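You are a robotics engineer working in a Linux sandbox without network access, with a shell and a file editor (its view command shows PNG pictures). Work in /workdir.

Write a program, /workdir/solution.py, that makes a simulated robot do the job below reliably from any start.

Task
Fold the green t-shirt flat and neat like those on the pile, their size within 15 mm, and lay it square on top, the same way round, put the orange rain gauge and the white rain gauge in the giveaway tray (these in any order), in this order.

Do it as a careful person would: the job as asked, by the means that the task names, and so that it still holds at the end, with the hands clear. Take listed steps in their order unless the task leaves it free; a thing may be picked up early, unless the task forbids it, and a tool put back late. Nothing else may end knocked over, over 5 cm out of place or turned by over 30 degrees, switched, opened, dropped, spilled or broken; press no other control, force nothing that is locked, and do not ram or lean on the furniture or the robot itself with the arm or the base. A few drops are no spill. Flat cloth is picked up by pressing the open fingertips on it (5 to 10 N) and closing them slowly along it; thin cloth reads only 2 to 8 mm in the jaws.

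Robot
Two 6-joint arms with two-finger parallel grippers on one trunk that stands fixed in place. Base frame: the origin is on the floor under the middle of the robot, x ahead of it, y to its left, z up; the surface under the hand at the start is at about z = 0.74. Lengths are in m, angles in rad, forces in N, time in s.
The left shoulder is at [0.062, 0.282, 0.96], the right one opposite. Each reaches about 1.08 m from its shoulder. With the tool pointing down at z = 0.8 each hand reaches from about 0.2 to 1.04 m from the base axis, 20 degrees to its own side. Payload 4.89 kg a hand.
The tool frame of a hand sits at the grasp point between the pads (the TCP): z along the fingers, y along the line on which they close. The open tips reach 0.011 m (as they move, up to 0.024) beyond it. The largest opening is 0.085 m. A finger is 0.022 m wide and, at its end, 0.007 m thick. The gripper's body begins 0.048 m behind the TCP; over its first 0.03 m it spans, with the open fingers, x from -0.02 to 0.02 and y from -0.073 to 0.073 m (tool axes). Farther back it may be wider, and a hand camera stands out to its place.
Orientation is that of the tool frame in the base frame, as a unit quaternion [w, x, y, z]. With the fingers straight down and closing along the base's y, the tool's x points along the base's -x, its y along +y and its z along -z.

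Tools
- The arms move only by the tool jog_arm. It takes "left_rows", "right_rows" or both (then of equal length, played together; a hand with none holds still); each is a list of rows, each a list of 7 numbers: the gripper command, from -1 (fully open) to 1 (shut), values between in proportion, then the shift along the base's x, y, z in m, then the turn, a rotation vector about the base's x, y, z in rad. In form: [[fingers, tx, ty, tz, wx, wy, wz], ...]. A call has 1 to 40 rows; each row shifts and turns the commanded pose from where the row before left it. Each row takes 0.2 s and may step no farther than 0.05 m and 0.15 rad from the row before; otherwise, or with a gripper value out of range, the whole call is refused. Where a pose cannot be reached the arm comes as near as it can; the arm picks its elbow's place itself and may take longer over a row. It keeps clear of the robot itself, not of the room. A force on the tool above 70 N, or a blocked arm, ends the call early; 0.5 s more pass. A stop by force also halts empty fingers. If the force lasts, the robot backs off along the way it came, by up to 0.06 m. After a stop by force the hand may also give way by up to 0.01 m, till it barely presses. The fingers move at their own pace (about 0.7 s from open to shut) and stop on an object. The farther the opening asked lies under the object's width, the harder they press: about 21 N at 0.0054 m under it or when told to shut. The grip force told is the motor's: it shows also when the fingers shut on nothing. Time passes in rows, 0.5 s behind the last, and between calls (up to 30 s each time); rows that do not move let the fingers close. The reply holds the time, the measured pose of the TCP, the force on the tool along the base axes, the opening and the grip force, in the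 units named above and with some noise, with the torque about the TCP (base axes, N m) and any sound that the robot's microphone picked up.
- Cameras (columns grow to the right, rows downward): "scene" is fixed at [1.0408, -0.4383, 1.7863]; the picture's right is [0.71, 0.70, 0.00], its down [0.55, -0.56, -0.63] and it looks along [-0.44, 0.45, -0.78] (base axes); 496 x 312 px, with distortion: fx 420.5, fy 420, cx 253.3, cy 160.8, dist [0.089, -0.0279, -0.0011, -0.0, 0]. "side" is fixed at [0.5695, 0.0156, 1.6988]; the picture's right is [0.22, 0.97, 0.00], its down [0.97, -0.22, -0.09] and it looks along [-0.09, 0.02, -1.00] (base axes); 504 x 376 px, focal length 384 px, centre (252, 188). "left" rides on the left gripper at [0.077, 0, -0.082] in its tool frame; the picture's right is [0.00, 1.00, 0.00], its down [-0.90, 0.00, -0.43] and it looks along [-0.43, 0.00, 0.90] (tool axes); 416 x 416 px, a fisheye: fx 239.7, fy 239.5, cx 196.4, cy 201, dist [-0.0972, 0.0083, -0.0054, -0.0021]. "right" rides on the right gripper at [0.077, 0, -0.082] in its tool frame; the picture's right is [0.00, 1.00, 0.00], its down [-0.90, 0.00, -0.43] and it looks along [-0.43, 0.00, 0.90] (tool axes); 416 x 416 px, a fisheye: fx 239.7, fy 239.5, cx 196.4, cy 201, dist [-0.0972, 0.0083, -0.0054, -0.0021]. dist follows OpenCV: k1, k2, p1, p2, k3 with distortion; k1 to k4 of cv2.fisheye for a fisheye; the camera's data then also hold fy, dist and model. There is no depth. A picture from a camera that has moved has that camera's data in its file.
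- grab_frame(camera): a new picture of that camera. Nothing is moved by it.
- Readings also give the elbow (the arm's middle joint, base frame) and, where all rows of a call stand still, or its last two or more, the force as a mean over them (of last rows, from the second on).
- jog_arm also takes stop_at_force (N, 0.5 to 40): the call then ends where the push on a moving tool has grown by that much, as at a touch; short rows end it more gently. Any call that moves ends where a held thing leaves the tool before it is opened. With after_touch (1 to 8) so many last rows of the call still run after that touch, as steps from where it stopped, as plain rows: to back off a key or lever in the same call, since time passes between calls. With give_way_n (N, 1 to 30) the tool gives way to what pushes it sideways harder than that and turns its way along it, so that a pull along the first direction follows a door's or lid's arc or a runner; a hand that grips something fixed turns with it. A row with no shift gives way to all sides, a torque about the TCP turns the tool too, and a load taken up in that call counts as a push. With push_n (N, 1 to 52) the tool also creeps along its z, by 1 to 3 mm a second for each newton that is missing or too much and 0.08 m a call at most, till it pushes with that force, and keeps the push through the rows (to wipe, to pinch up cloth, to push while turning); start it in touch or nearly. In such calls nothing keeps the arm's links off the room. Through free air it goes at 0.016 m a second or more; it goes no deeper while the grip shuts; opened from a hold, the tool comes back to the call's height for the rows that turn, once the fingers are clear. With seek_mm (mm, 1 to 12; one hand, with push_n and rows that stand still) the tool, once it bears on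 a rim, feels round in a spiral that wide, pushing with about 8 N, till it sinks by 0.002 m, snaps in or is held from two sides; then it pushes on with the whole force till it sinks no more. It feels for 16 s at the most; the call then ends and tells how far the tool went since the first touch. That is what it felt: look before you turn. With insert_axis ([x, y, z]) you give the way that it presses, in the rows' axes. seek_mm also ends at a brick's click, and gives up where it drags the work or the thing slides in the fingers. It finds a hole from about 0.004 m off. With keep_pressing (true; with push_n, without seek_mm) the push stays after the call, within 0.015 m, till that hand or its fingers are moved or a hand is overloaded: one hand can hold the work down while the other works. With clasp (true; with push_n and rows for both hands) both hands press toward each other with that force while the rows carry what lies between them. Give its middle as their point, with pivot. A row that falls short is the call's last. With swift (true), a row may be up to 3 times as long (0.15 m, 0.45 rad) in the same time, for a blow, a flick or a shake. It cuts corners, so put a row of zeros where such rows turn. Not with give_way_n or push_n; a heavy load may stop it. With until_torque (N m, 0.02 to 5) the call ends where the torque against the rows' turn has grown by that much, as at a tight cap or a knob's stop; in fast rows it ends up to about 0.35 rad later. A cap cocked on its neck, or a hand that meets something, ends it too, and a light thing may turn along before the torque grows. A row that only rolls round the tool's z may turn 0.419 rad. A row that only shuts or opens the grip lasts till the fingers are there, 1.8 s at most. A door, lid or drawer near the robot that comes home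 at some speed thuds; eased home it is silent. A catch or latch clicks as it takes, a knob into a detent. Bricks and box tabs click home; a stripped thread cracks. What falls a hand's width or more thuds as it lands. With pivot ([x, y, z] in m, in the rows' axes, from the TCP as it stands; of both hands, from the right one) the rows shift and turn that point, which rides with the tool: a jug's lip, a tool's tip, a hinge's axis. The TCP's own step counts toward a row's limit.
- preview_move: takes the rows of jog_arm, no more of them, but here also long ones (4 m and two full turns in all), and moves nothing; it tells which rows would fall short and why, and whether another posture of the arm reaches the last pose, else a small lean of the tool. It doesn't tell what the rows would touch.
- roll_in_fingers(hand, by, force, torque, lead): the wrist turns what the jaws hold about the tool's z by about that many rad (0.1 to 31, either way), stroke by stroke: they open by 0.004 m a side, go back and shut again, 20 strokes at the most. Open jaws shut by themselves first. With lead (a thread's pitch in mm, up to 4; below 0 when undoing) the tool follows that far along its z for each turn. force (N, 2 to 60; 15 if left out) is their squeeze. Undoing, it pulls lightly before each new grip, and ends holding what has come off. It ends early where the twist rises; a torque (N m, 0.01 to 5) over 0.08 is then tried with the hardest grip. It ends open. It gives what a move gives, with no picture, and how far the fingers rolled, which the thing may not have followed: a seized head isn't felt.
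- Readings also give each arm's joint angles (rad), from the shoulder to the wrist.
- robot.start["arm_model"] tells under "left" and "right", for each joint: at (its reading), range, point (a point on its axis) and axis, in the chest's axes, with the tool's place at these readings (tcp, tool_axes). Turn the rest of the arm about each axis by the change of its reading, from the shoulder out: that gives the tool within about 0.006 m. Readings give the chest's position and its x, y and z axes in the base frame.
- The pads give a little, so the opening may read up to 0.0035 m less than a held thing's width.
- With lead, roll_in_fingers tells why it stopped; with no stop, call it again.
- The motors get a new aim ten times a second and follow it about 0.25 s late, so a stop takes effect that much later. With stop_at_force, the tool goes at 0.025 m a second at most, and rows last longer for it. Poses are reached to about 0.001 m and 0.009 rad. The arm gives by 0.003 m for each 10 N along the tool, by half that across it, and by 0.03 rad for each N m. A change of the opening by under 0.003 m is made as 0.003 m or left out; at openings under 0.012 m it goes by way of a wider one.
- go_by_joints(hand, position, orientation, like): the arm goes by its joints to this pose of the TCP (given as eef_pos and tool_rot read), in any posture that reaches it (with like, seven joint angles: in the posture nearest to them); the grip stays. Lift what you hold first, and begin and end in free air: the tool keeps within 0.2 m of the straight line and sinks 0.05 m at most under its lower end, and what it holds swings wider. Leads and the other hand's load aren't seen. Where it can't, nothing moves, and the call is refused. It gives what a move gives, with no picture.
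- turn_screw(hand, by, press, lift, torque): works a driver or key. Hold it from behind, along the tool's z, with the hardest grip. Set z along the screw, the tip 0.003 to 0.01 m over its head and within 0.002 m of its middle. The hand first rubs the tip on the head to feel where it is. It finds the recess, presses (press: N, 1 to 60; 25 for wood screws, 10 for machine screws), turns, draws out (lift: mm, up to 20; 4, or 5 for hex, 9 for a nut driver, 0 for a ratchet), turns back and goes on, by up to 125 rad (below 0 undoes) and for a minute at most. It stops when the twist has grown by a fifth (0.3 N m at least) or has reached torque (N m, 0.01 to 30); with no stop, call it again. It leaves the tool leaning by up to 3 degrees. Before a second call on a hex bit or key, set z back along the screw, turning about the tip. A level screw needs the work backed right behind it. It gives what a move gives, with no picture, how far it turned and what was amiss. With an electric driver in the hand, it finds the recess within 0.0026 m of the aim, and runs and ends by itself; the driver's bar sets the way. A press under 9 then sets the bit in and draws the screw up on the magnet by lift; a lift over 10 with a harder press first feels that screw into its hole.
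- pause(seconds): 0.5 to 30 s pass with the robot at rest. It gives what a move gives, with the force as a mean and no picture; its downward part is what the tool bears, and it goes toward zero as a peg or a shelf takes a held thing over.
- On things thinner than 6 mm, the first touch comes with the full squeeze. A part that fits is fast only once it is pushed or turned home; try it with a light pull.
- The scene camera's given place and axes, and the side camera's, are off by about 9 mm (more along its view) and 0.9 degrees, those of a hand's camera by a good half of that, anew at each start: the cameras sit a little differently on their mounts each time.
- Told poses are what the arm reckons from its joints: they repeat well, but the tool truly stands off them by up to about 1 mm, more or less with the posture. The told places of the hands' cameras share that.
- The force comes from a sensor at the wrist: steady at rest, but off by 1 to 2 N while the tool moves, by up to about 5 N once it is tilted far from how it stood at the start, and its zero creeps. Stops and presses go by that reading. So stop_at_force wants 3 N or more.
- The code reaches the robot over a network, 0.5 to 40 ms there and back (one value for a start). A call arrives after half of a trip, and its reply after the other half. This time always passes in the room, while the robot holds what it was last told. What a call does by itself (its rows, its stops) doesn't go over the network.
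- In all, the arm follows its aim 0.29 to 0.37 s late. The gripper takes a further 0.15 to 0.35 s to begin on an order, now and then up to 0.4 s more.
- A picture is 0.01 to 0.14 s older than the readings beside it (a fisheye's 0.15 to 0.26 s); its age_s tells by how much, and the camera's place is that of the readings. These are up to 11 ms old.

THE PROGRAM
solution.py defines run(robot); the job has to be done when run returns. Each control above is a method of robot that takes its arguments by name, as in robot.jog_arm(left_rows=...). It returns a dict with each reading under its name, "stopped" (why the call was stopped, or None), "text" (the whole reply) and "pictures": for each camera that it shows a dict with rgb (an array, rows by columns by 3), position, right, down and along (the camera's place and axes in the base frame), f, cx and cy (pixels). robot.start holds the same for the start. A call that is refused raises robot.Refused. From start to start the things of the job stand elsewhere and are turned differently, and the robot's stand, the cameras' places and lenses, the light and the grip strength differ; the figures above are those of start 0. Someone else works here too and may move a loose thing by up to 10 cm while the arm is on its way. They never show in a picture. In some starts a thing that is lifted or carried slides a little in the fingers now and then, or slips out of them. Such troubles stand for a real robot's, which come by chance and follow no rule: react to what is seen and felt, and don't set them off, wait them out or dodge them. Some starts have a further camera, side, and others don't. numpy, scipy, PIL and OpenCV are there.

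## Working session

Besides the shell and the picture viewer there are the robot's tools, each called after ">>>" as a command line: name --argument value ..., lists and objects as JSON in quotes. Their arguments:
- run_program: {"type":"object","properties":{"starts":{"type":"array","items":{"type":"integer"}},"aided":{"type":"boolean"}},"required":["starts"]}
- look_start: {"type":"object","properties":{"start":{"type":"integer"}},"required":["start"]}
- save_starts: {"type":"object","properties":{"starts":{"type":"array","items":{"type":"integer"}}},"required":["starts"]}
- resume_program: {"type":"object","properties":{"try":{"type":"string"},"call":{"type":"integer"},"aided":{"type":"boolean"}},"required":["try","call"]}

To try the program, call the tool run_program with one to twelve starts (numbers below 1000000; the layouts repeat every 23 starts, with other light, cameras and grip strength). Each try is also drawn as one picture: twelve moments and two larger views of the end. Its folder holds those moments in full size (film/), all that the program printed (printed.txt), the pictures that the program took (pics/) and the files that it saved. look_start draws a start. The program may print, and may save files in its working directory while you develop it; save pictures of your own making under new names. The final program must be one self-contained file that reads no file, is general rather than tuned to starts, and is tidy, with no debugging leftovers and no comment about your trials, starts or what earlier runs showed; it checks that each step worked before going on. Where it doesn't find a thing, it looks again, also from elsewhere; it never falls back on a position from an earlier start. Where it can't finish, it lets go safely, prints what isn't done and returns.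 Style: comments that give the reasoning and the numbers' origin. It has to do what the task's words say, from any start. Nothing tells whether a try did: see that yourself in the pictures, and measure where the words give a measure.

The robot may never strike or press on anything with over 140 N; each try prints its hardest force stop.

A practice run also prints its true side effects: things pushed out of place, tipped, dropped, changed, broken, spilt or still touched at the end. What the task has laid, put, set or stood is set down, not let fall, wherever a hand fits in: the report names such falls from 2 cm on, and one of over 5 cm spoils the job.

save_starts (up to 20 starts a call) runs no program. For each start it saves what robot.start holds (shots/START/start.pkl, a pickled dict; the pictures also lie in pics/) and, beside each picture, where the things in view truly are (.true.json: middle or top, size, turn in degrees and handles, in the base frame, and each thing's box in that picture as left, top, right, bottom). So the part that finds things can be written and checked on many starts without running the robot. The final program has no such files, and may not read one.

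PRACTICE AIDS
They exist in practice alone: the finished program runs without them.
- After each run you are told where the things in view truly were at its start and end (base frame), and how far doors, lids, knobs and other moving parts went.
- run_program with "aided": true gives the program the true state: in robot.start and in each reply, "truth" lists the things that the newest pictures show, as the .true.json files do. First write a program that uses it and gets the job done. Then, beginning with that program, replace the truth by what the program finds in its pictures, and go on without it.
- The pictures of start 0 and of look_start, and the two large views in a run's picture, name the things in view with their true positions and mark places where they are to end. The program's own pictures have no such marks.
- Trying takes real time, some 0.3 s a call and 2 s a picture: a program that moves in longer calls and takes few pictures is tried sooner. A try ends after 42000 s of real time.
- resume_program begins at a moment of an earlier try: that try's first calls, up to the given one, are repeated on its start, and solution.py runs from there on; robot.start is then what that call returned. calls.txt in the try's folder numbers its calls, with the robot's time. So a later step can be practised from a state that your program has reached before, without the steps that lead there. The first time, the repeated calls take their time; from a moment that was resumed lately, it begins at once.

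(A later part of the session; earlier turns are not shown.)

```bash
cd /workdir; cat src/a_kinematics.py src/b_pictures.py
```

```text
"""Fold the green t-shirt, lay it on the pile, then stand both rain gauges in the giveaway tray.

Spreading and folding the shirt takes two hands and most of the table that both can reach. So the gauges and
the tray are first set aside, and the pile is pushed into the hands' common reach; tray and pile go back to
their places afterwards. Everything is found with the hand cameras. Places on the table are complex numbers
x + iy in the base frame, and ways (directions) are complex numbers of size 1.
"""
import re
from contextlib import suppress
from functools import lru_cache
from itertools import cycle, product

import cv2
import numpy as np
from scipy import ndimage
from scipy.optimize import least_squares
from scipy.spatial import cKDTree
from scipy.spatial.distance import cdist
from scipy.spatial.transform import Rotation

HANDS = ("left", "right")
SIDE = {"left": 1.0, "right": -1.0}
UP = np.array([0.0, 0.0, 1.0])
TABLE = 0.74


class Setback(Exception):
    """A step did not work out; the caller lets go, looks again and goes on from what it sees."""


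def cx(xy):
    return xy[..., 0] + 1j * xy[..., 1]


def vec(z):
    return np.stack([np.real(z), np.imag(z)], -1)


def xyz(point, z):
    return np.stack(np.broadcast_arrays(np.real(point), np.imag(point), z), -1).astype(float)


def direction(z):
    return z / (abs(z) + 1e-12)


def turned(angle):
    return np.exp(1j * angle)


def wrap(angle):
    return (angle + np.pi) % (2 * np.pi) - np.pi


# ---------------------------------------------------------------------------------------------------------
# Tool poses, reach and clearance

# The arms' geometry and joint ranges, as in robot.start["arm_model"]; the shoulder's range is cut where the
# elbow would meet the mast behind it.
BASE = {h: np.array([0.06, 0.42 * SIDE[h], 0.96]) for h in HANDS}
UPPER_ARM, FOREARM, WRIST_OFFSET, WRIST_LINK, TOOL_LENGTH = 0.425, 0.392, 0.134, 0.1, 0.242
JOINT_LOW = np.array([-2.967, -0.9, 0.035, -1.152, -2.967, -3.054])
JOINT_HIGH = np.array([2.967, 1.955, 2.862, 4.765, 2.967, 3.054])
FINGERS_DOWN = Rotation.from_quat([0, 1, 0, 0])
MAX_OPENING = 0.085
TIPS, OPEN_TIPS = 0.023, 0.011  # how far the nearly shut and the open fingers end beyond the TCP

# An arm is covered by rows of balls between its points (first, last, count, radius): fingers, palm, the hand's
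# body, camera, two wrist links, forearm and upper arm. The robot's own guard halts an arm when these balls are
# about 0.01 from each other or from the beam that carries the arms, as preview_move tells.
HAND_POINTS = [[0, 0, 0], [0, 0, -0.04], [0, -0.035, -0.07], [0, 0.035, -0.07], [0, 0, -0.11], [0.077, 0, -0.1]]
BALL_ROWS = ((0, 1, 3, 0.034), (2, 3, 3, 0.03), (4, 6, 7, 0.042), (5, 5, 1, 0.025), (6, 7, 5, 0.05), (7, 8, 5, 0.05),
             (8, 9, 12, 0.05), (10, 11, 9, 0.09))
BALL_WEIGHTS = np.vstack([np.linspace(*np.eye(12)[[first, last]], count) for first, last, count, _ in BALL_ROWS])
BALL_RADII = np.concatenate([[radius] * count for *_, count, radius in BALL_ROWS])
HAND_BALLS, UPPER_ARM_BALLS = slice(19), slice(-9, None)
BEAM = np.array([[0.12, y, 0.77, 0.045] for y in np.linspace(-0.52, 0.52, 41)])
CLEARANCE = 0.028


def pose(point, z, yaw=0.0, lean=0j):
    """A tool pose as six numbers: place, yaw (not wrapped; at 0 the fingers close along y), and the lean,
    which is the way toward which the fingers point times their angle from straight down."""
    return np.array([point.real, point.imag, z, yaw, lean.real, lean.imag], float)


def rotation_of(p):
    return Rotation.from_rotvec([p[5], -p[4], 0]) * Rotation.from_euler("z", p[3]) * FINGERS_DOWN


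def shifted(p, by=0j, dz=0.0):
    return p + pose(by, dz)


def advanced(p, distance):
    """The pose moved along its fingers."""
    step = rotation_of(p).apply(distance * UP)
    return shifted(p, cx(step), step[2])


def outward(hand, point):
    """Heading of the arm's plane when its tool is over a point."""
    ray = point - cx(BASE[hand])
    return np.angle(ray) + SIDE[hand] * np.arcsin(WRIST_OFFSET / max(abs(ray), 0.2))


def posture(hand, p):
    """Joint angles and the places of elbow, wrist and wrist end with the elbow up, or None if out of reach."""
    side, axes = SIDE[hand], rotation_of(p).as_matrix()
    end = p[:3] - TOOL_LENGTH * axes[:, 2] - BASE[hand]
    if abs(cx(end)) < WRIST_OFFSET + 0.02:
        return None
    pan = np.angle(cx(end)) + side * np.arcsin(WRIST_OFFSET / abs(cx(end)))
    out, across = np.array([[np.cos(pan), np.sin(pan), 0], [-np.sin(pan), np.cos(pan), 0]])
    link = (axes[:, 2] @ out) * UP - axes[2, 2] * out
    link /= np.linalg.norm(link) + 1e-12
    wrist = end - WRIST_LINK * link
    r, z = wrist @ out, wrist[2]
    cosine = (r * r + z * z - UPPER_ARM ** 2 - FOREARM ** 2) / (2 * UPPER_ARM * FOREARM)
    if abs(cosine) > 1:
        return None
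    bend = np.arccos(cosine)
    lift = np.arctan2(r, z) - np.arctan2(FOREARM * np.sin(bend), UPPER_ARM + FOREARM * cosine)
    pitch = (lift + bend + np.arctan2(link[2], link @ out) + 1.35) % (2 * np.pi) - 1.35
    swing = wrap(np.pi / 2 + side * np.arcsin(np.clip(axes[:, 2] @ across, -1, 1)))
    roll = side * np.arctan2(-axes[:, 1] @ link, -axes[:, 0] @ link)
    elbow = UPPER_ARM * (np.sin(lift) * out + np.cos(lift) * UP)
    return np.array([-side * pan, lift, bend, pitch, swing, roll]), BASE[hand] + np.array([elbow, r * out + z * UP, end])


def limbs(hand, p):
    """Middles and radii of the balls that cover the arm."""
    joints, (elbow, wrist, end) = posture(hand, p)
    inward = -SIDE[hand] * WRIST_OFFSET * xyz(1j * turned(-SIDE[hand] * joints[0]), 0)
    points = np.vstack([p[:3] + rotation_of(p).apply(HAND_POINTS), end, wrist + inward, wrist, elbow, elbow + inward,
                        BASE[hand] + inward])
    return np.c_[BALL_WEIGHTS @ points, BALL_RADII]


def gap(first, second):
    return np.min(cdist(first[:, :3], second[:, :3]) - first[:, 3:] - second[:, 3])


def reachable(hand, p, bend=0.3):
    """In reach with the elbow still bent, off the joints' stops, without the wrist rolling over, and with the hand
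    clear of its own upper arm and of the beam."""
    found = posture(hand, p)
    if found is None or abs(p[3] - outward(hand, cx(p))) > 3.2:
        return False
    joints = found[0]
    if joints[2] < bend or np.any(joints < JOINT_LOW + 0.06) or np.any(joints > JOINT_HIGH - 0.06):
        return False
    balls = limbs(hand, p)
    return bool(gap(balls[HAND_BALLS], np.vstack([balls[UPPER_ARM_BALLS], BEAM])) > 0.02)


def leaned(hand, point, z, yaw=0.0, lean=0j, beyond=0.0):
    """The pose that the arm reaches with the least further lean (outward, or inward near its base), or None.
    The place is that of the point which lies `beyond` the TCP."""
    way = turned(outward(hand, point)) * np.sign(abs(point - cx(BASE[hand])) - 0.5)
    for more in np.arange(0, 1.3, 0.05):
        p = advanced(pose(point, z, yaw, lean + more * way), -beyond)
        if reachable(hand, p):
            return p
    return None


def nearly_over(hand, point, z):
    """The pose over a point, or as little nearer to the arm's base as the reach demands."""
    inward = direction(cx(BASE[hand]) - point)
    poses = (leaned(hand, point + distance * inward, z) for distance in np.arange(0, 0.5, 0.02))
    return next((p for p in poses if p is not None), None)


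def least_gap(path, checks=8):
    """The least distance between the arms on straight moves along a path of pose pairs."""
    least = 1.0
    for a, b in zip(path, path[1:]):
        for k in np.arange(1, checks + 1) / checks:
            between = {h: a[h] + k * (b[h] - a[h]) for h in HANDS}
            if all(posture(h, p) for h, p in between.items()):
                least = min(least, gap(*[limbs(h, between[h]) for h in HANDS]))
    return least


def in_reach(*steps):
    return all(p is not None for step in steps for p in step.values())


def pinch_options(hand, point, closing, surface, turn, shift):
    """Costs and poses for pinching cloth. The tool leans only about the line on which the fingers close,
    so both tips bear on the cloth; where that is not enough, that line swivels."""
    options = []
    for swivel in (0, 0.4, -0.4, 0.8, -0.8, 1.2, -1.2, 1.57):
        for half_turns in (-1, 0, 1):
            yaw = wrap(np.angle(closing) - np.pi / 2 + swivel) + half_turns * np.pi
            twist = max(abs(yaw - outward(hand, point)), abs(yaw + turn - outward(hand, point + shift)))
            for lean in (0, 0.17, -0.17, 0.34, -0.34, 0.5, -0.5, 0.65, -0.65) if twist < 2.8 else ():
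                # A leaning tip, 0.022 wide, meets the cloth with its corner.
                tips = pose(point, surface - 0.0005 + 0.008 * abs(np.sin(lean)), yaw, lean * turned(yaw))
                options.append((abs(swivel) + 0.8 * abs(lean) + 0.1 * twist, advanced(tips, 0.001 - TIPS)))
    return sorted(options, key=lambda option: option[0])


def plan_pinch(targets, surface=TABLE, turn=0.0, shift=0j, standing=None):
    """The cheapest poses for one or two hands that are in reach and clear of each other, or None.
    targets holds (point, closing way) by hand; the wrists keep room for the turn and shift to come;
    standing is the pose of a hand that stays."""
    options = {h: pinch_options(h, *targets[h], surface, turn, shift) if h in targets else [(0, standing)]
               for h in HANDS}

    @lru_cache(None)
    def balls(hand, k):
        """The arm at the pinch and on its way down to it."""
        low = options[hand][k][1]
        high = shifted(low, dz=0.08 * (hand in targets))
        fits = reachable(hand, low) and reachable(hand, high, 0.15) if hand in targets else posture(hand, low)
        return fits and (limbs(hand, low), limbs(hand, high))

    costs = np.add.outer(*[[option[0] for option in options[h]] for h in HANDS])
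    for i, j in zip(*np.unravel_index(np.argsort(costs, axis=None, kind="stable"), costs.shape)):
        left, right = balls("left", i), balls("right", j)
        if left and right and min(map(gap, left, right)) > CLEARANCE:
            return {h: options[h][k][1] for h, k in zip(HANDS, (i, j)) if h in targets}
    return None


def turn_between(first, last):
    """The turn from one line between the hands to another, the way round that does not cross the arms."""
    return np.angle(last / 1j) - np.angle(first / 1j)


class Hold:
    """Cloth pinched by both hands: the middle between the fingertips and the line from the right to the left.
    Hands that hold a fold keep the lean with which they took it; at loose corners they need not."""

    def __init__(self, poses, corners=False):
        self.poses = {h: pose(cx(p), p[2], p[3]) for h, p in poses.items()} if corners else poses
        left, right = (cx(advanced(poses[h], TIPS)) for h in HANDS)
        self.middle, self.line = (left + right) / 2, left - right

    def at(self, middle, line, z, tilt=0.0, lean=0j):
        """Poses with the fingertips at the ends of line, the left ones lower by tilt. The tools turn along with
        the cloth, and each wrist leans out to its own side if the arms come too near. A pose that cannot be is None."""
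        turn = turn_between(self.line, line)
        leans = {h: cx(p[4:]) * turned(turn) + lean for h, p in self.poses.items()}
        # Leaning by over 0.75 near the table would bring the hand's camera down on it.
        leans = {h: lean * 0.75 / max(abs(lean), 0.75) for h, lean in leans.items()}
        best, most = dict.fromkeys(HANDS), CLEARANCE - 0.012
        for apart in sorted(product((0, 0.12, 0.24, 0.36), repeat=2), key=sum):
            poses = {h: leaned(h, middle + SIDE[h] * line / 2, z - SIDE[h] * tilt / 2, p[3] + turn,
                               leans[h] - 1j * SIDE[h] * apart[h == "right"], TIPS)
                     for h, p in self.poses.items()}
            room = gap(*[limbs(h, poses[h]) for h in HANDS]) if in_reach(poses) else 0
            if room > most:
                best, most = poses, room
            if room == 0 or room > CLEARANCE + 0.005:
                break
        return best

    def nearest(self, way, middle, *args, **options):
        """That middle, or as little farther that way as the hands need to be there with some reach to spare."""
        middles = middle + way * np.arange(0, 0.23, 0.01)
        return next((m for m in middles if in_reach(self.at(m - 0.01 * way, *args, **options))), middle)

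    def swung(self, first, last, tilt=0.0):
        """Steps from one (middle, line, height) to another along which the hands keep their distance."""
        (a, line, low), (b, end, high) = first, last
        turn = turn_between(line, end)
        shares = np.linspace(0, 1, 2 + int(abs(turn) / 0.35 + (abs(b - a) + abs(high - low)) / 0.25))[1:]
        return [self.at(a + k * (b - a), line * abs(end / line) ** k * turned(k * turn), low + k * (high - low), k * tilt)
                for k in shares]
# ---------------------------------------------------------------------------------------------------------
# Pictures

AXES = ("right", "down", "along")


def project(cam, points):
    """Pixels of points in a hand camera (cv2.fisheye's model); the lens shows about 1 rad round its axis."""
    x, y, z = ((points - cam["position"]) @ cam[axis] for axis in AXES)
    r, k = np.hypot(x, y) + 1e-12, cam["dist"]
    t = np.arctan2(r, z)
    scale = t * np.polyval([k[3], k[2], k[1], k[0], 1], t * t) / r
    pixels = np.stack([cam["cx"] + cam["f"] * x * scale, cam["cy"] + cam["fy"] * y * scale], -1)
    return np.where(t[..., None] < 1.0, pixels, -9)


def colours(cam, points, z):
    """The picture's colours at a table of points at one height; black where they are out of view."""
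    pixels = project(cam, xyz(points, z)).astype(np.float32)
    return cv2.remap(cam["rgb"], pixels[..., 0], pixels[..., 1], cv2.INTER_LINEAR).astype(np.float32)


def remounted(cam, error):
    """The camera shifted and turned by an error that is given along its own axes."""
    axes = np.array([cam[k] for k in AXES]).T
    true_axes = axes @ Rotation.from_rotvec(error[3:]).as_matrix()
    return {**cam, "position": cam["position"] + axes @ error[:3], **dict(zip(AXES, true_axes.T))}


def fit_mount(sightings, guess):
    """A hand camera's mount error, a mark's place and the misfit in pixels, from the mark's pixels in many poses.
    The weights are 0.3 px of noise and the mount's stated tolerance of 5 mm and half a degree."""
    def misfit(x):
        pixels = [project(remounted(cam, x[:6]), x[6:]) - pixel for cam, pixel in sightings]
        return np.concatenate([np.ravel(pixels) / 0.3, x[:3] / 0.005, x[3:6] / 0.009])
    fit = least_squares(misfit, np.r_[np.zeros(6), guess], loss="soft_l1", f_scale=2, x_scale=0.01)
    return fit.x[:6], fit.x[6:], 0.3 * np.sqrt(np.mean(fit.fun[:-6] ** 2))


class Grid:
    """A level raster between two corners, drawn as the robot sees it: ahead is up, left is left."""

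    def __init__(self, low, high, step):
        self.corner, self.step = high, step
        rows, columns = np.indices(np.round(vec(high - low) / step).astype(int))
        self.points = self.place(rows, columns)

    def place(self, rows, columns):
        return self.corner - self.step * (rows + 1j * columns)

    def index(self, points):
        return np.moveaxis(vec(self.corner - points), -1, 0) / self.step


def around(point, radius, step):
    return Grid(point - radius * (1 + 1j), point + radius * (1 + 1j), step)


def inside(points, middle, way, size):
    """Which points lie in a rectangle whose size is its length along way + i * its width."""
    off = (points - middle) / way
    return (np.abs(off.real) < size.real / 2) & (np.abs(off.imag) < size.imag / 2)


def least_box(points, way):
    """Middle, way (of its four, the nearest to the given one) and size of the least rectangle round points."""
    turn = turned(np.radians(cv2.minAreaRect((vec(points) * 1e3).astype(np.float32))[2]))
    turn *= 1j ** np.round(np.angle(way / turn) / (np.pi / 2))
    points = points / turn
    low, high = complex(points.real.min(), points.imag.min()), complex(points.real.max(), points.imag.max())
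    return turn * (low + high) / 2, turn, high - low


def chroma(view):
    """Shares of red, green and blue, which shadows hardly change."""
    view = cv2.GaussianBlur(view, (0, 0), 0.8) + 3
    return np.moveaxis(view / view.sum(-1, keepdims=True), -1, 0)


def blobs(mask, least):
    """The connected parts of a mask that have at least so many cells, largest first."""
    labels, _ = ndimage.label(mask)
    sizes = np.bincount(labels.ravel())[1:]
    return [labels == k + 1 for k in np.argsort(-sizes) if sizes[k] >= least]


def brightness_steps(cam, line, way, distances):
    """How the brightness jumps across a line in the table's plane that is shifted that way by each distance."""
    light = np.log(colours(cam, line + way * distances[:, None], TABLE).mean(-1) + 20)
    return np.median(ndimage.gaussian_filter1d(light, 1.5, axis=0, order=1), axis=1)


# The gauges are tubes, 0.04 wide at the mouth, on dark feet 0.048 wide.
GAUGES = ("orange", "white")
GAUGE_HEIGHT, FOOT_TOP = 0.095, 0.004
TRAY_SIZE, TRAY_RIM = 0.16 + 0.13j, TABLE + 0.04


def gauge_scores(cam, colour, places):
    """How much each place looks like that gauge standing on the table, as the least of four log contrasts. The white
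    tube has the table's colour, but both show a lighter tube, a dark mouth and the front of a dark foot, which is
    grey unlike the tray's blue wall."""
    places = places[:, None]
    arc = direction(cx(cam["position"]) - places) * turned(np.linspace(-1.3, 1.3, 9))
    foot = colours(cam, places + 0.0205 * arc, TABLE + FOOT_TOP) + 10
    grey, foot = 1.1 - 1.3 * np.abs(np.log(foot[..., 2] / foot[..., 0])).mean(1), foot.max(-1)
    ground = colours(cam, places + 0.03 * arc, TABLE).max(-1) + 10
    base, wall = (colours(cam, places + 0.018 * arc[:, 3:6], TABLE + height) + 10 for height in (0.025, 0.06))
    mouth = colours(cam, places + 0.011 * turned(np.arange(6) * np.pi / 3), TABLE + GAUGE_HEIGHT) + 10
    ring = np.sort(np.log(ground / foot), 1)[:, :6].mean(1)
    tube = np.log(np.minimum(wall.max(-1).min(1), 1.15 * base.max(-1).mean(1)) / foot.mean(1)) + 0.1
    hollow = np.log(ground.mean(1) / mouth.min(-1).mean(1)) + 0.2
    red, green_, blue = np.log(wall.mean(1)).T
    orange = red - blue > 0.35
    tinted = orange if colour == "orange" else ~orange & (np.abs(red - green_) < 0.2)
    return np.min([ring, tube, hollow, grey], 0) * tinted


def find_gauge(cam, colour, places):
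    """The gauge's place, to a millimetre, from among places a few millimetres apart; None if it does not show.
    A gauge in plain view scores 0.6 and more; other things seldom reach 0.5."""
    for _ in range(2):
        places = places.ravel()
        scores = gauge_scores(cam, colour, places)
        place = places[(scores >= scores.max() - 0.1) & (np.abs(places - places[np.argmax(scores)]) < 0.008)].mean()
        places = around(place, 0.008, 0.001).points
    return place if scores.max() > 0.52 else None


def rim_chroma(cam, grid):
    """Chroma at the height of the tray's rim. The table fills most of the view, so it serves as white."""
    view = colours(cam, grid.points, TRAY_RIM)
    return chroma(view / np.median(view[view.sum(-1) > 0], axis=0) * 150)


def find_tray(cam, grid):
    """Middle and long way of the blue rectangle that is nearest to the tray's rim in size, or None."""
    red, green_, blue = rim_chroma(cam, grid)
    best, tolerance = None, 0.05
    for mask in blobs((blue > 0.43) & (green_ > red + 0.035), 0.008 / grid.step ** 2):
        for way in (1, 1j):
            middle, way, size = least_box(grid.points[mask], way)
            if abs(size - TRAY_SIZE) < tolerance:
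                best, tolerance = (middle, way), abs(size - TRAY_SIZE)
    return best


def tray_load(cam, middle, way):
    """Points on each gauge that is in the tray; from right above they are patches on its blue floor."""
    grid = around(middle, 0.2, 0.002)
    red, _, blue = rim_chroma(cam, grid)
    within, orange = inside(grid.points, middle, way, TRAY_SIZE - 0.012 - 0.012j), red > blue + 0.15
    masks = ndimage.binary_fill_holes(orange), (blue < 0.4) & ~ndimage.binary_dilation(orange, iterations=3)
    patches = [blobs(ndimage.binary_opening(mask & within, iterations=3), 0.0007 / grid.step ** 2) for mask in masks]
    return {colour: grid.points[found[0]] for colour, found in zip(GAUGES, patches) if found}


def green(view):
    red, green_, blue = np.moveaxis(view, -1, 0)
    return (green_ > 1.5 * blue + 4) & (green_ > 1.05 * red)


def drops(grid, view):
    """Middle and way to the collar of each dark drop that is printed on green cloth; its point shows the way."""
    cloth, blue, found = green(view), chroma(view)[2], []
    if cloth.any():
        ink = ndimage.binary_fill_holes(cloth) & (blue > 0.5 * (np.median(blue[cloth]) + 0.45))
        for mask in blobs(ink, 0.0012 / grid.step ** 2):
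            middle = grid.points[mask].mean()
            points = grid.points[mask] - middle
            axis = direction(np.sqrt(np.sum(points ** 2)))
            found.append((middle, axis * np.sign(np.sum((points / axis).real ** 3))))
    return found


def find_drop(cam, near, z):
    grid = around(near, 0.13, 0.001)
    return min(drops(grid, colours(cam, grid.points, z)), key=lambda drop: abs(drop[0] - near), default=None)


def cloth_mask(view):
    """Green cloth with its print; the edge lies halfway between the table's colour and the cloth's."""
    sure = green(view)
    if sure.sum() < 50:
        return sure
    tint = cv2.GaussianBlur(view[..., 1] - view[..., 2], (0, 0), 0.8)
    rim = ndimage.binary_dilation(sure, iterations=12) & ~ndimage.binary_dilation(sure, iterations=6)
    edge = tint > 0.5 * (np.median(tint[sure]) + np.median(tint[rim]))
    mask = sure | (edge & ndimage.binary_dilation(sure, iterations=4))
    return ndimage.binary_fill_holes(ndimage.binary_opening(mask))


def resampled(points, step):
    """A closed polygon as points at equal steps."""
    points = np.append(points, points[0])
    run = np.r_[0, np.cumsum(np.abs(np.diff(points)))]
    return np.interp(np.arange(0, run[-1] - step / 2, step), run, points)


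# The flat shirt, measured from above: real toward the collar, imaginary to its left, 0 between the collar's points.
HALF_OUTLINE = np.array([-0.019, -0.014 + 0.03j, 0.058j, -0.05 + 0.149j, -0.135 + 0.265j, -0.213 + 0.195j,
                         -0.197 + 0.167j, -0.478 + 0.168j])
SLEEVE_TIP, HEM_CORNER = HALF_OUTLINE[[4, 7]]
LETTERING, HALF_CHEST = -0.197, 0.178  # the line of letters runs from armpit to armpit
STEP = 0.002
PATTERN = resampled(np.r_[HALF_OUTLINE, HALF_OUTLINE[:0:-1].conj()], STEP)
# Stretches of that outline by distance from the neck: collar with one sleeve, and hem with 0.1 of each seam.
SLEEVE_PIECE, HEM_PIECE = (-0.075, 0.37), (0.63, len(PATTERN) * STEP - 0.63)


def mirrored(point, side):
    return point.real + 1j * side * point.imag


class Shape:
    """Cloth as seen from above: its points, its outline and its print."""

    def __init__(self, grid, view, mask):
        self.grid, self.view, self.points = grid, view, grid.points[mask]
        self.middle, self.area = self.points.mean(), len(self.points) * grid.step ** 2
        contour = max(cv2.findContours(mask.astype(np.uint8), cv2.RETR_EXTERNAL, cv2.CHAIN_APPROX_NONE)[0], key=len)
        columns, rows = ndimage.gaussian_filter1d(contour[:, 0].astype(float), 1.5, axis=0, mode="wrap").T
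        self.line = resampled(grid.place(rows, columns), STEP)
        self.drop = next((middle for middle, _ in drops(grid, view) if np.abs(self.points - middle).min() < 0.005), None)
        # Even a sliver of the drop tells: it is a third bluer than the table, and the cloth is far less blue.
        nearby, blueness = ndimage.binary_dilation(mask, iterations=10), (view[..., 2] + 10) / (view[..., 1] + 10)
        self.shows_print = np.sum(blueness[nearby] > 1.2 * np.median(blueness[nearby & ~mask])) * grid.step ** 2 > 5e-5

    def lettering(self):
        """The middle of the line of small letters under the drop and the way from it to the collar, or None.
        The letters are not resolved, but their line is bluer than the cloth 8 mm above and below it."""
        if self.drop is None:
            return None
        ways, below = turned(np.arange(-np.pi, np.pi, 0.008)), np.arange(0.035, 0.078, 0.001)
        places = self.drop + ways[:, None, None] * (1j * np.linspace(-0.07, 0.07, 48) - below[:, None])
        red, _, blue = chroma(self.view)
        ink = ndimage.map_coordinates(blue - red, self.grid.index(places), order=1)
        ridge = np.clip(ink[:, 8:-8] - np.maximum(ink[:, :-16], ink[:, 16:]), -0.03, 0.15)
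        # Each third of the line has to show, so that a fold over part of it is noticed.
        thirds = ridge.reshape(len(ways), -1, 3, 16).mean(-1)
        i, j = np.unravel_index(np.argmax(thirds.sum(-1)), thirds.shape[:2])
        return (self.drop - ways[i] * below[j + 8], ways[i]) if thirds[i, j].min() > 0.02 else None

    def notch(self, near):
        """The sharpest inward corner of the outline within 3 cm of a point, or None if it bends under 30 degrees."""
        bend = np.angle((self.line - np.roll(self.line, 7)) / (np.roll(self.line, -7) - self.line))
        bend[np.abs(self.line - near) > 0.03] = 0
        return self.line[np.argmax(bend)] if bend.max() > 0.5 else None

    def match(self, piece, side=1):
        """Misfit, origin and way of the pattern with that piece laid on the stretch of the outline that fits best."""
        first, last = sorted(int(round(side * end / STEP)) for end in piece)
        part = PATTERN[np.arange(first, last) % len(PATTERN)]
        windows = self.line[(np.arange(len(self.line))[:, None] + np.arange(len(part))) % len(self.line)]
        middles, shape = windows.mean(1), part - part.mean()
        ways = direction((windows - middles[:, None]) @ shape.conj())
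        misfits = np.sqrt(np.mean(np.abs(windows - middles[:, None] - ways[:, None] * shape) ** 2, 1))
        k = np.argmin(misfits)
        return misfits[k], middles[k] - ways[k] * part.mean(), ways[k]

    def tip(self, way, near=None):
        """The farthest point that way (within 3 cm of near, if given), and the way from it into the cloth."""
        line = self.line if near is None else self.line[np.argsort(np.abs(self.line - near))[:30]]
        tip = line[np.argmax((line / way).real)]
        return tip, direction(self.points[np.abs(self.points - tip) < 0.04].mean() - tip)

    def sleeve_tip(self, sides=(1, -1)):
        """The misfit of the flattest sleeve, its tip and the way from there into the cloth."""
        misfit, origin, way, side = min((self.match(SLEEVE_PIECE, side) + (side,) for side in sides), key=lambda m: m[0])
        return (misfit, *self.tip(way * mirrored(0.1 + 1j, side), origin + way * mirrored(SLEEVE_TIP, side)))

    def reach(self, point, way):
        """How far that way from a point the cloth ends."""
        line = (self.line - point) / way
        return line.real[np.abs(line.imag) < 1.5 * STEP].max(initial=0)

    def edge(self, origin, out, half):
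        """The line fitted to the edge that lies outward from origin: its middle, its normal and its largest bow."""
        across = np.linspace(-half, half, 21)
        depth = np.array([self.reach(origin + 1j * out * a, out) for a in across])
        slope, offset = np.polyfit(across, depth, 1)
        return origin + out * offset, out * turned(-np.arctan(slope)), np.abs(depth - offset - slope * across).max()
```

```bash
cd /workdir; cat src/c_arms.py src/e_pile.py
```

```text
# ---------------------------------------------------------------------------------------------------------
# Moving the arms

ROW_TIME = 0.2
STILL = {"time": 0.4}  # the arm follows 0.37 s late, and a picture is up to 0.26 s old
PLY = 0.0015  # jaws that read less than this are empty


class Arms:
    def __init__(self, robot):
        self.robot, self.state = robot, robot.start
        self.opening = {h: robot.start[h + "_grip_width"] for h in HANDS}
        self.mount = {h: np.zeros(6) for h in HANDS}
        self.holding, self.left_over = set(), ()

    def pose(self, hand):
        w, x, y, z = self.state[hand + "_tool_rot"]
        rotation = Rotation.from_quat([x, y, z, w])
        fingers = rotation.apply(UP)
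        lean = np.arccos(np.clip(-fingers[2], -1, 1)) * direction(cx(fingers))
        yaw = -(rotation_of(pose(0j, 0, 0, lean)).inv() * rotation).as_rotvec()[2]
        joints, place = self.state[hand + "_joint angles"], np.array(self.state[hand + "_eef_pos"])
        near = SIDE[hand] * (joints[6] - joints[0])
        return pose(cx(place), place[2], near + wrap(yaw - near), lean)

    def width(self, hand):
        return self.state[hand + "_grip_width"]

    def play(self, *steps, speed=0.24, **options):
        """Steps are dicts: a pose under a hand's name, an opening under "left_grip" or "right_grip",
        and a "speed" or a least "time". Returns why the arms stopped early, or None."""
        if not in_reach(*steps):
            raise Setback("a pose is out of reach")
        hands = [h for h in HANDS if any(h in step or h + "_grip" in step for step in steps)]
        now, opening = {h: self.pose(h) for h in hands}, self.opening
        rows, asked = {h: [] for h in hands}, []
        stretch = 3 if options.get("swift") else 1
        for number, step in enumerate(steps):
            goal = {h: step.get(h, now[h]) for h in hands}
            opening = {h: step.get(h + "_grip", opening[h]) for h in HANDS}
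            pace = min(step.get("speed", speed) * ROW_TIME, 0.049 * stretch)
            count = int(np.ceil(max([1, step.get("time", 0) / ROW_TIME - 1e-6]
                                    + [np.linalg.norm((goal[h] - now[h])[:3]) / pace for h in hands]
                                    + [np.linalg.norm((goal[h] - now[h])[3:]) / (0.13 * stretch) for h in hands])))
            for h in hands:
                between = np.linspace(now[h], goal[h], count + 1)
                rows[h] += [[np.clip(1 - 2 * opening[h] / MAX_OPENING, -1, 1), *(b - a)[:3],
                             *(rotation_of(b) * rotation_of(a).inv()).as_rotvec()] for a, b in zip(between, between[1:])]
            asked += [(number, opening)] * count
            now = goal
        for first in range(0, len(asked), 40):
            self.state = self.robot.jog_arm(**{h + "_rows": np.array(rows[h][first:first + 40]).tolist() for h in hands},
                                            **options)
            row = re.search(r"row (\d+)", self.state["stopped"] or "")
            number, self.opening = asked[min(first + (int(row.group(1)) if row else 40), len(asked)) - 1]
            if self.state["stopped"]:
                self.left_over = steps[number:]
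                return self.state["stopped"]
        # An arm that would meet the other one, or cannot reach, halts without a word.
        if any(np.linalg.norm((self.pose(h) - now[h])[:3]) > 0.025 for h in hands):
            return "an arm fell short"
        return None

    def move(self, *steps, **options):
        """Play steps to their end. Something that only shifts in the jaws can be reported as lost, so the
        opening decides whether it is."""
        for _ in range(4):
            stopped = self.play(*steps, **options)
            if any(self.width(h) < PLY for h in self.holding):
                raise Setback("the load slipped out of the fingers")
            if not stopped:
                return
            if "left the tool" not in stopped:
                break
            steps = self.left_over
        raise Setback(stopped)

    def touches(self, *steps):
        """Play steps slowly; whether they ended at a touch."""
        return self.play(*steps, stop_at_force=3) is not None

    def travel(self, goals, *then, **grips):
        """Hands go to their goals, together or one after the other, whichever keeps them farthest apart."""
        if not in_reach(goals):
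            raise Setback("a pose is out of reach")
        now = {h: self.pose(h) for h in HANDS}
        plans = [[goals]] + [[{h: goals[h]}, goals] for h in goals if len(goals) == 2]
        steps = max(plans, key=lambda plan: min(least_gap([now] + [{**now, **step} for step in plan]), 0.05))
        self.move(*[{**step, **grips, "speed": 0.55} for step in steps], *then, swift=True)

    def raised(self, hand, dz):
        p = self.pose(hand)
        return leaned(hand, cx(p), p[2] + dz, p[3], cx(p[4:]))

    def picture(self, hand):
        cam = dict(self.robot.grab_frame(camera=hand)["pictures"][hand])
        cam.update({key: np.array(cam[key], float) for key in ("position", *AXES)})
        return remounted(cam, self.mount[hand])

    def view(self, hand, point, z, **others):
        """The picture of a hand whose open fingers aim at a point of the table from about that height."""
        self.travel({hand: leaned(hand, point, TABLE, beyond=z - TABLE), **others}, STILL, **{hand + "_grip": MAX_OPENING})
        return self.picture(hand)

    def calibrate(self, hand, point, z, find):
        """Learn a camera's mount error by looking at one mark from all round. find(cam, point) gives the mark's
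        place at height z, or None. Returns the place, or None if the mark did not hold still or was hidden."""
        out, cams = outward(hand, point), []
        # Yaw and lean relative to the arm, the camera's distance, and where in the picture the mark is to lie.
        for yaw, lean, distance, right, down in (
                (1.7, 0.7, 0.45, 0, 0), (1.7, 0.3, 0.25, 0, -0.4), (0, 0.35, 0.4, 0.6, -0.2), (0, 0.3 + 0.5j, 0.3, 0, -0.2),
                (0, 0.7, 0.35, 0, -0.75), (0, 0.3 - 0.5j, 0.3, 0, -0.2), (0, 0.35, 0.4, -0.6, -0.2),
                (-1.7, 0.3, 0.25, 0, -0.4), (-1.7, 0.7, 0.45, 0, 0)):
            p = pose(point, z, out + yaw, lean * turned(out))
            ray = np.array([-0.43 - 0.9 * down, right, 0.9 - 0.43 * down])
            p[:3] -= rotation_of(p).apply(np.array([0.077, 0, -0.082]) + distance * ray / np.linalg.norm(ray))
            p[2] = max(p[2], TABLE + 0.17)
            if reachable(hand, p):
                # A picture from where the arm has halted serves as well.
                with suppress(Setback):
                    self.travel({hand: p}, STILL)
                cams.append(self.picture(hand))
        error, mark = np.zeros(6), xyz(point, z)
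        for _ in range(2):
            seen = [(cam, find(remounted(cam, error), cx(mark))) for cam in cams]
            sightings = [(cam, project(remounted(cam, error), xyz(found, mark[2]))) for cam, found in seen if found]
            if len(sightings) < 5:
                return None
            error, mark, misfit = fit_mount(sightings, mark)
        if misfit > 1.5:
            return None
        self.mount[hand] = self.mount[hand] + error
        return cx(mark)
# ---------------------------------------------------------------------------------------------------------
# The pile: the right hand's work

PILE_SIZE, PILE_TOP = 0.244 + 0.215j, TABLE + 0.062
# The drop on the pile's top shirt: its place and way in the pile's own axes, and its height.
PILE_MARK = -0.027 + 0.005j, turned(0.023), PILE_TOP - 0.007
# By the way of a push in the pile's own axes: the slant of the side that is pushed (the shirts taper toward their
# folded end), and how far the fingers may lean. A lean keeps the hand off the new shirt on top, but the thin edge
# on the right slips under a leaning fingertip.
PUSHES = {1: (0, [0.3]), -1: (0, [0.3]), 1j: (-0.06, [0.12]), -1j: (0.08, [0.45, 0.38, 0.3])}


def push_pose(point, way, face, opening, nearer):
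    """Fingertips just above the table, against the pile's lowest shirt, so that the others ride on it; None if out
    of reach. Shut fingers may lean along the side too, and so reach farther."""
    slant, leans = PUSHES[face]
    way = way * turned(slant)
    yaw = outward("right", point) + wrap(np.angle(way) - outward("right", point))
    out = 1j * np.sign(((point - cx(BASE["right"])) / way).imag)
    for lean in leans if opening else leans[-1] + out * np.arange(0, 0.85, 0.05):
        tips = pose(point - nearer * out * way, TABLE + 0.0015 + 0.011 * abs(lean), yaw, lean * way)
        p = advanced(tips, -(OPEN_TIPS if opening else TIPS))
        if reachable("right", p, 0.2):
            return p
    return None


def plan_push(start, goal, face):
    """A push from one (middle, way) of the pile toward another, in one of the pile's own four directions: the steps
    from above down to the pile, along an arc and back up, the opening, and where the pile then lies; or None."""
    middle, way = start
    error, turn = (goal[0] - middle) / way / face, np.angle(goal[1] / way)
    aside = np.angle(error) - turn / 2
    length = abs(error) if abs(aside) < 0.6 else min(error.real, (error / turned(turn)).real)
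    if length < 0.01:
        return None
    # The fingers' friction takes the pile 0.15 rad sideways, and as they are 0.09 apart they steer it round a bend
    # of 0.3 m. A long way is gone by halves, which together can make an S.
    drift = np.clip(aside, -0.15, 0.15)
    if length > 0.17:
        length, turn = length / 2, turn / 2 + 2 * (aside - drift)
    turn, count = np.clip(turn, -length / 0.3, length / 0.3), int(np.ceil(length / 0.03))
    normals = way * face * turned(turn * np.arange(count + 1) / count)
    path = middle + np.r_[0, np.cumsum(normals[1:] + normals[:-1]) / 2 * turned(drift) * length / count]
    # The push passes the pile's middle at the bend's curvature times its squared radius of friction (0.1 m).
    depth = (PILE_SIZE.imag if face.imag else PILE_SIZE.real) / 2 + 0.004
    contacts = path - normals * (depth + 1j * np.clip(0.01 * turn / length + depth * drift, -0.03, 0.03))
    # One point of contact does not steer, so shut fingers push only a little way between two looks.
    for opening, nearer, most in ((MAX_OPENING, 0, count), (MAX_OPENING, 0.025, count), (0, 0, min(count, 3))):
        def off(k, distance=0.0):
            return push_pose(contacts[k] - distance * normals[k], normals[k], face, opening, nearer)
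        for last in range(most, 0, -1) if off(0, 0.028) is not None else ():
            poses = [off(0, 0.028), *map(off, range(last + 1)), off(last, 0.028)]
            if all(p is not None for p in poses):
                over = [leaned("right", cx(p), 0.93, p[3], cx(p[4:])) for p in (poses[0], poses[-1])]
                steps = [{"right": p} for p in (over[0], *poses, over[1])]
                if in_reach(*steps):
                    return steps, opening, (path[last], normals[last] / face)
    return None


def next_push(start, goal):
    error = (goal[0] - start[0]) / start[1]
    faces = sorted(PUSHES, key=lambda face: -(error / face).real) if abs(error) > 0.016 else []
    return next(filter(None, (plan_push(start, goal, face) for face in faces)), None)


def can_push(start, goal):
    for _ in range(6):
        start = (next_push(start, goal) or [start])[-1]
    return abs(goal[0] - start[0]) < 0.017 and abs(np.angle(goal[1] / start[1])) < 0.1


class Pile:
    def __init__(self, arms, table):
        self.arms, self.table, self.mark, self.home = arms, table, PILE_MARK, None
        self.search(table.cams[1])

        def find(cam, near):
            return (find_drop(cam, near, self.mark[2]) or [None])[0]
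        if not any(arms.calibrate("right", self.locate(), self.mark[2], find) for _ in range(3)):
            raise Setback("the right camera could not be aligned")
        self.locate()

    def search(self, cam):
        """The pile is the green rectangle of its size round a drop."""
        grid = self.table.grid(-1.1, 0.1, 0.002)
        for lookout in self.table.lookouts("right", None):
            view = colours(cam, grid.points, self.mark[2])
            cloth = ndimage.binary_fill_holes(green(view))
            for drop in sorted(drops(grid, view), key=lambda drop: drop[0].imag):
                self.place_by(drop)
                if cloth[inside(grid.points, self.middle, self.way, 0.9 * PILE_SIZE)].mean() > 0.85:
                    return
            cam = self.arms.view("right", lookout, 1.2)
        raise Setback("the pile is not to be seen")

    def place_by(self, drop):
        self.way = drop[1] / self.mark[1]
        self.middle = drop[0] - self.way * self.mark[0]

    def picture(self):
        return self.arms.view("right", self.middle + 0.04, 1.06)

    def locate(self):
        """Find the pile from right above; returns the place of its drop."""
        for _ in range(3):
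            cam, guess = self.picture(), self.middle + self.way * self.mark[0]
            drop = find_drop(cam, guess, self.mark[2])
            if drop is None:
                self.search(cam)
                continue
            self.place_by(drop)
            if abs(drop[0] - guess) < 0.04:
                return drop[0]
        raise Setback("the pile is not to be seen")

    def hides(self, cam, points):
        """Which points of the table lie behind the pile in a picture."""
        eye, height = cx(cam["position"]), cam["position"][2] - TABLE
        return np.any([inside(points + (eye - points) * rise / height, self.middle, self.way, PILE_SIZE + 0.04 + 0.04j)
                       for rise in (0, 0.03, 0.06)], 0)

    def push_to(self, goal):
        """Push and look till the pile lies there. Its home is where it is first pushed from."""
        self.locate()
        self.home = self.home or (self.middle, self.way)
        for _ in range(10):
            push = next_push((self.middle, self.way), goal)
            if push is None:
                break
            steps, opening, end = push
            self.arms.travel(*steps[:2], right_grip=opening)
            self.arms.play({**steps[2], "speed": 0.08}, *steps[3:-2], speed=0.15)
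            self.arms.move(*steps[-2:])
            self.middle, self.way = end
            self.locate()

    def push_home(self):
        if self.home:
            self.push_to(self.home)
            if abs(self.home[0] - self.middle) > 0.04 or abs(np.angle(self.home[1] / self.way)) > 0.45:
                raise Setback("the pile is not back in its place")
```

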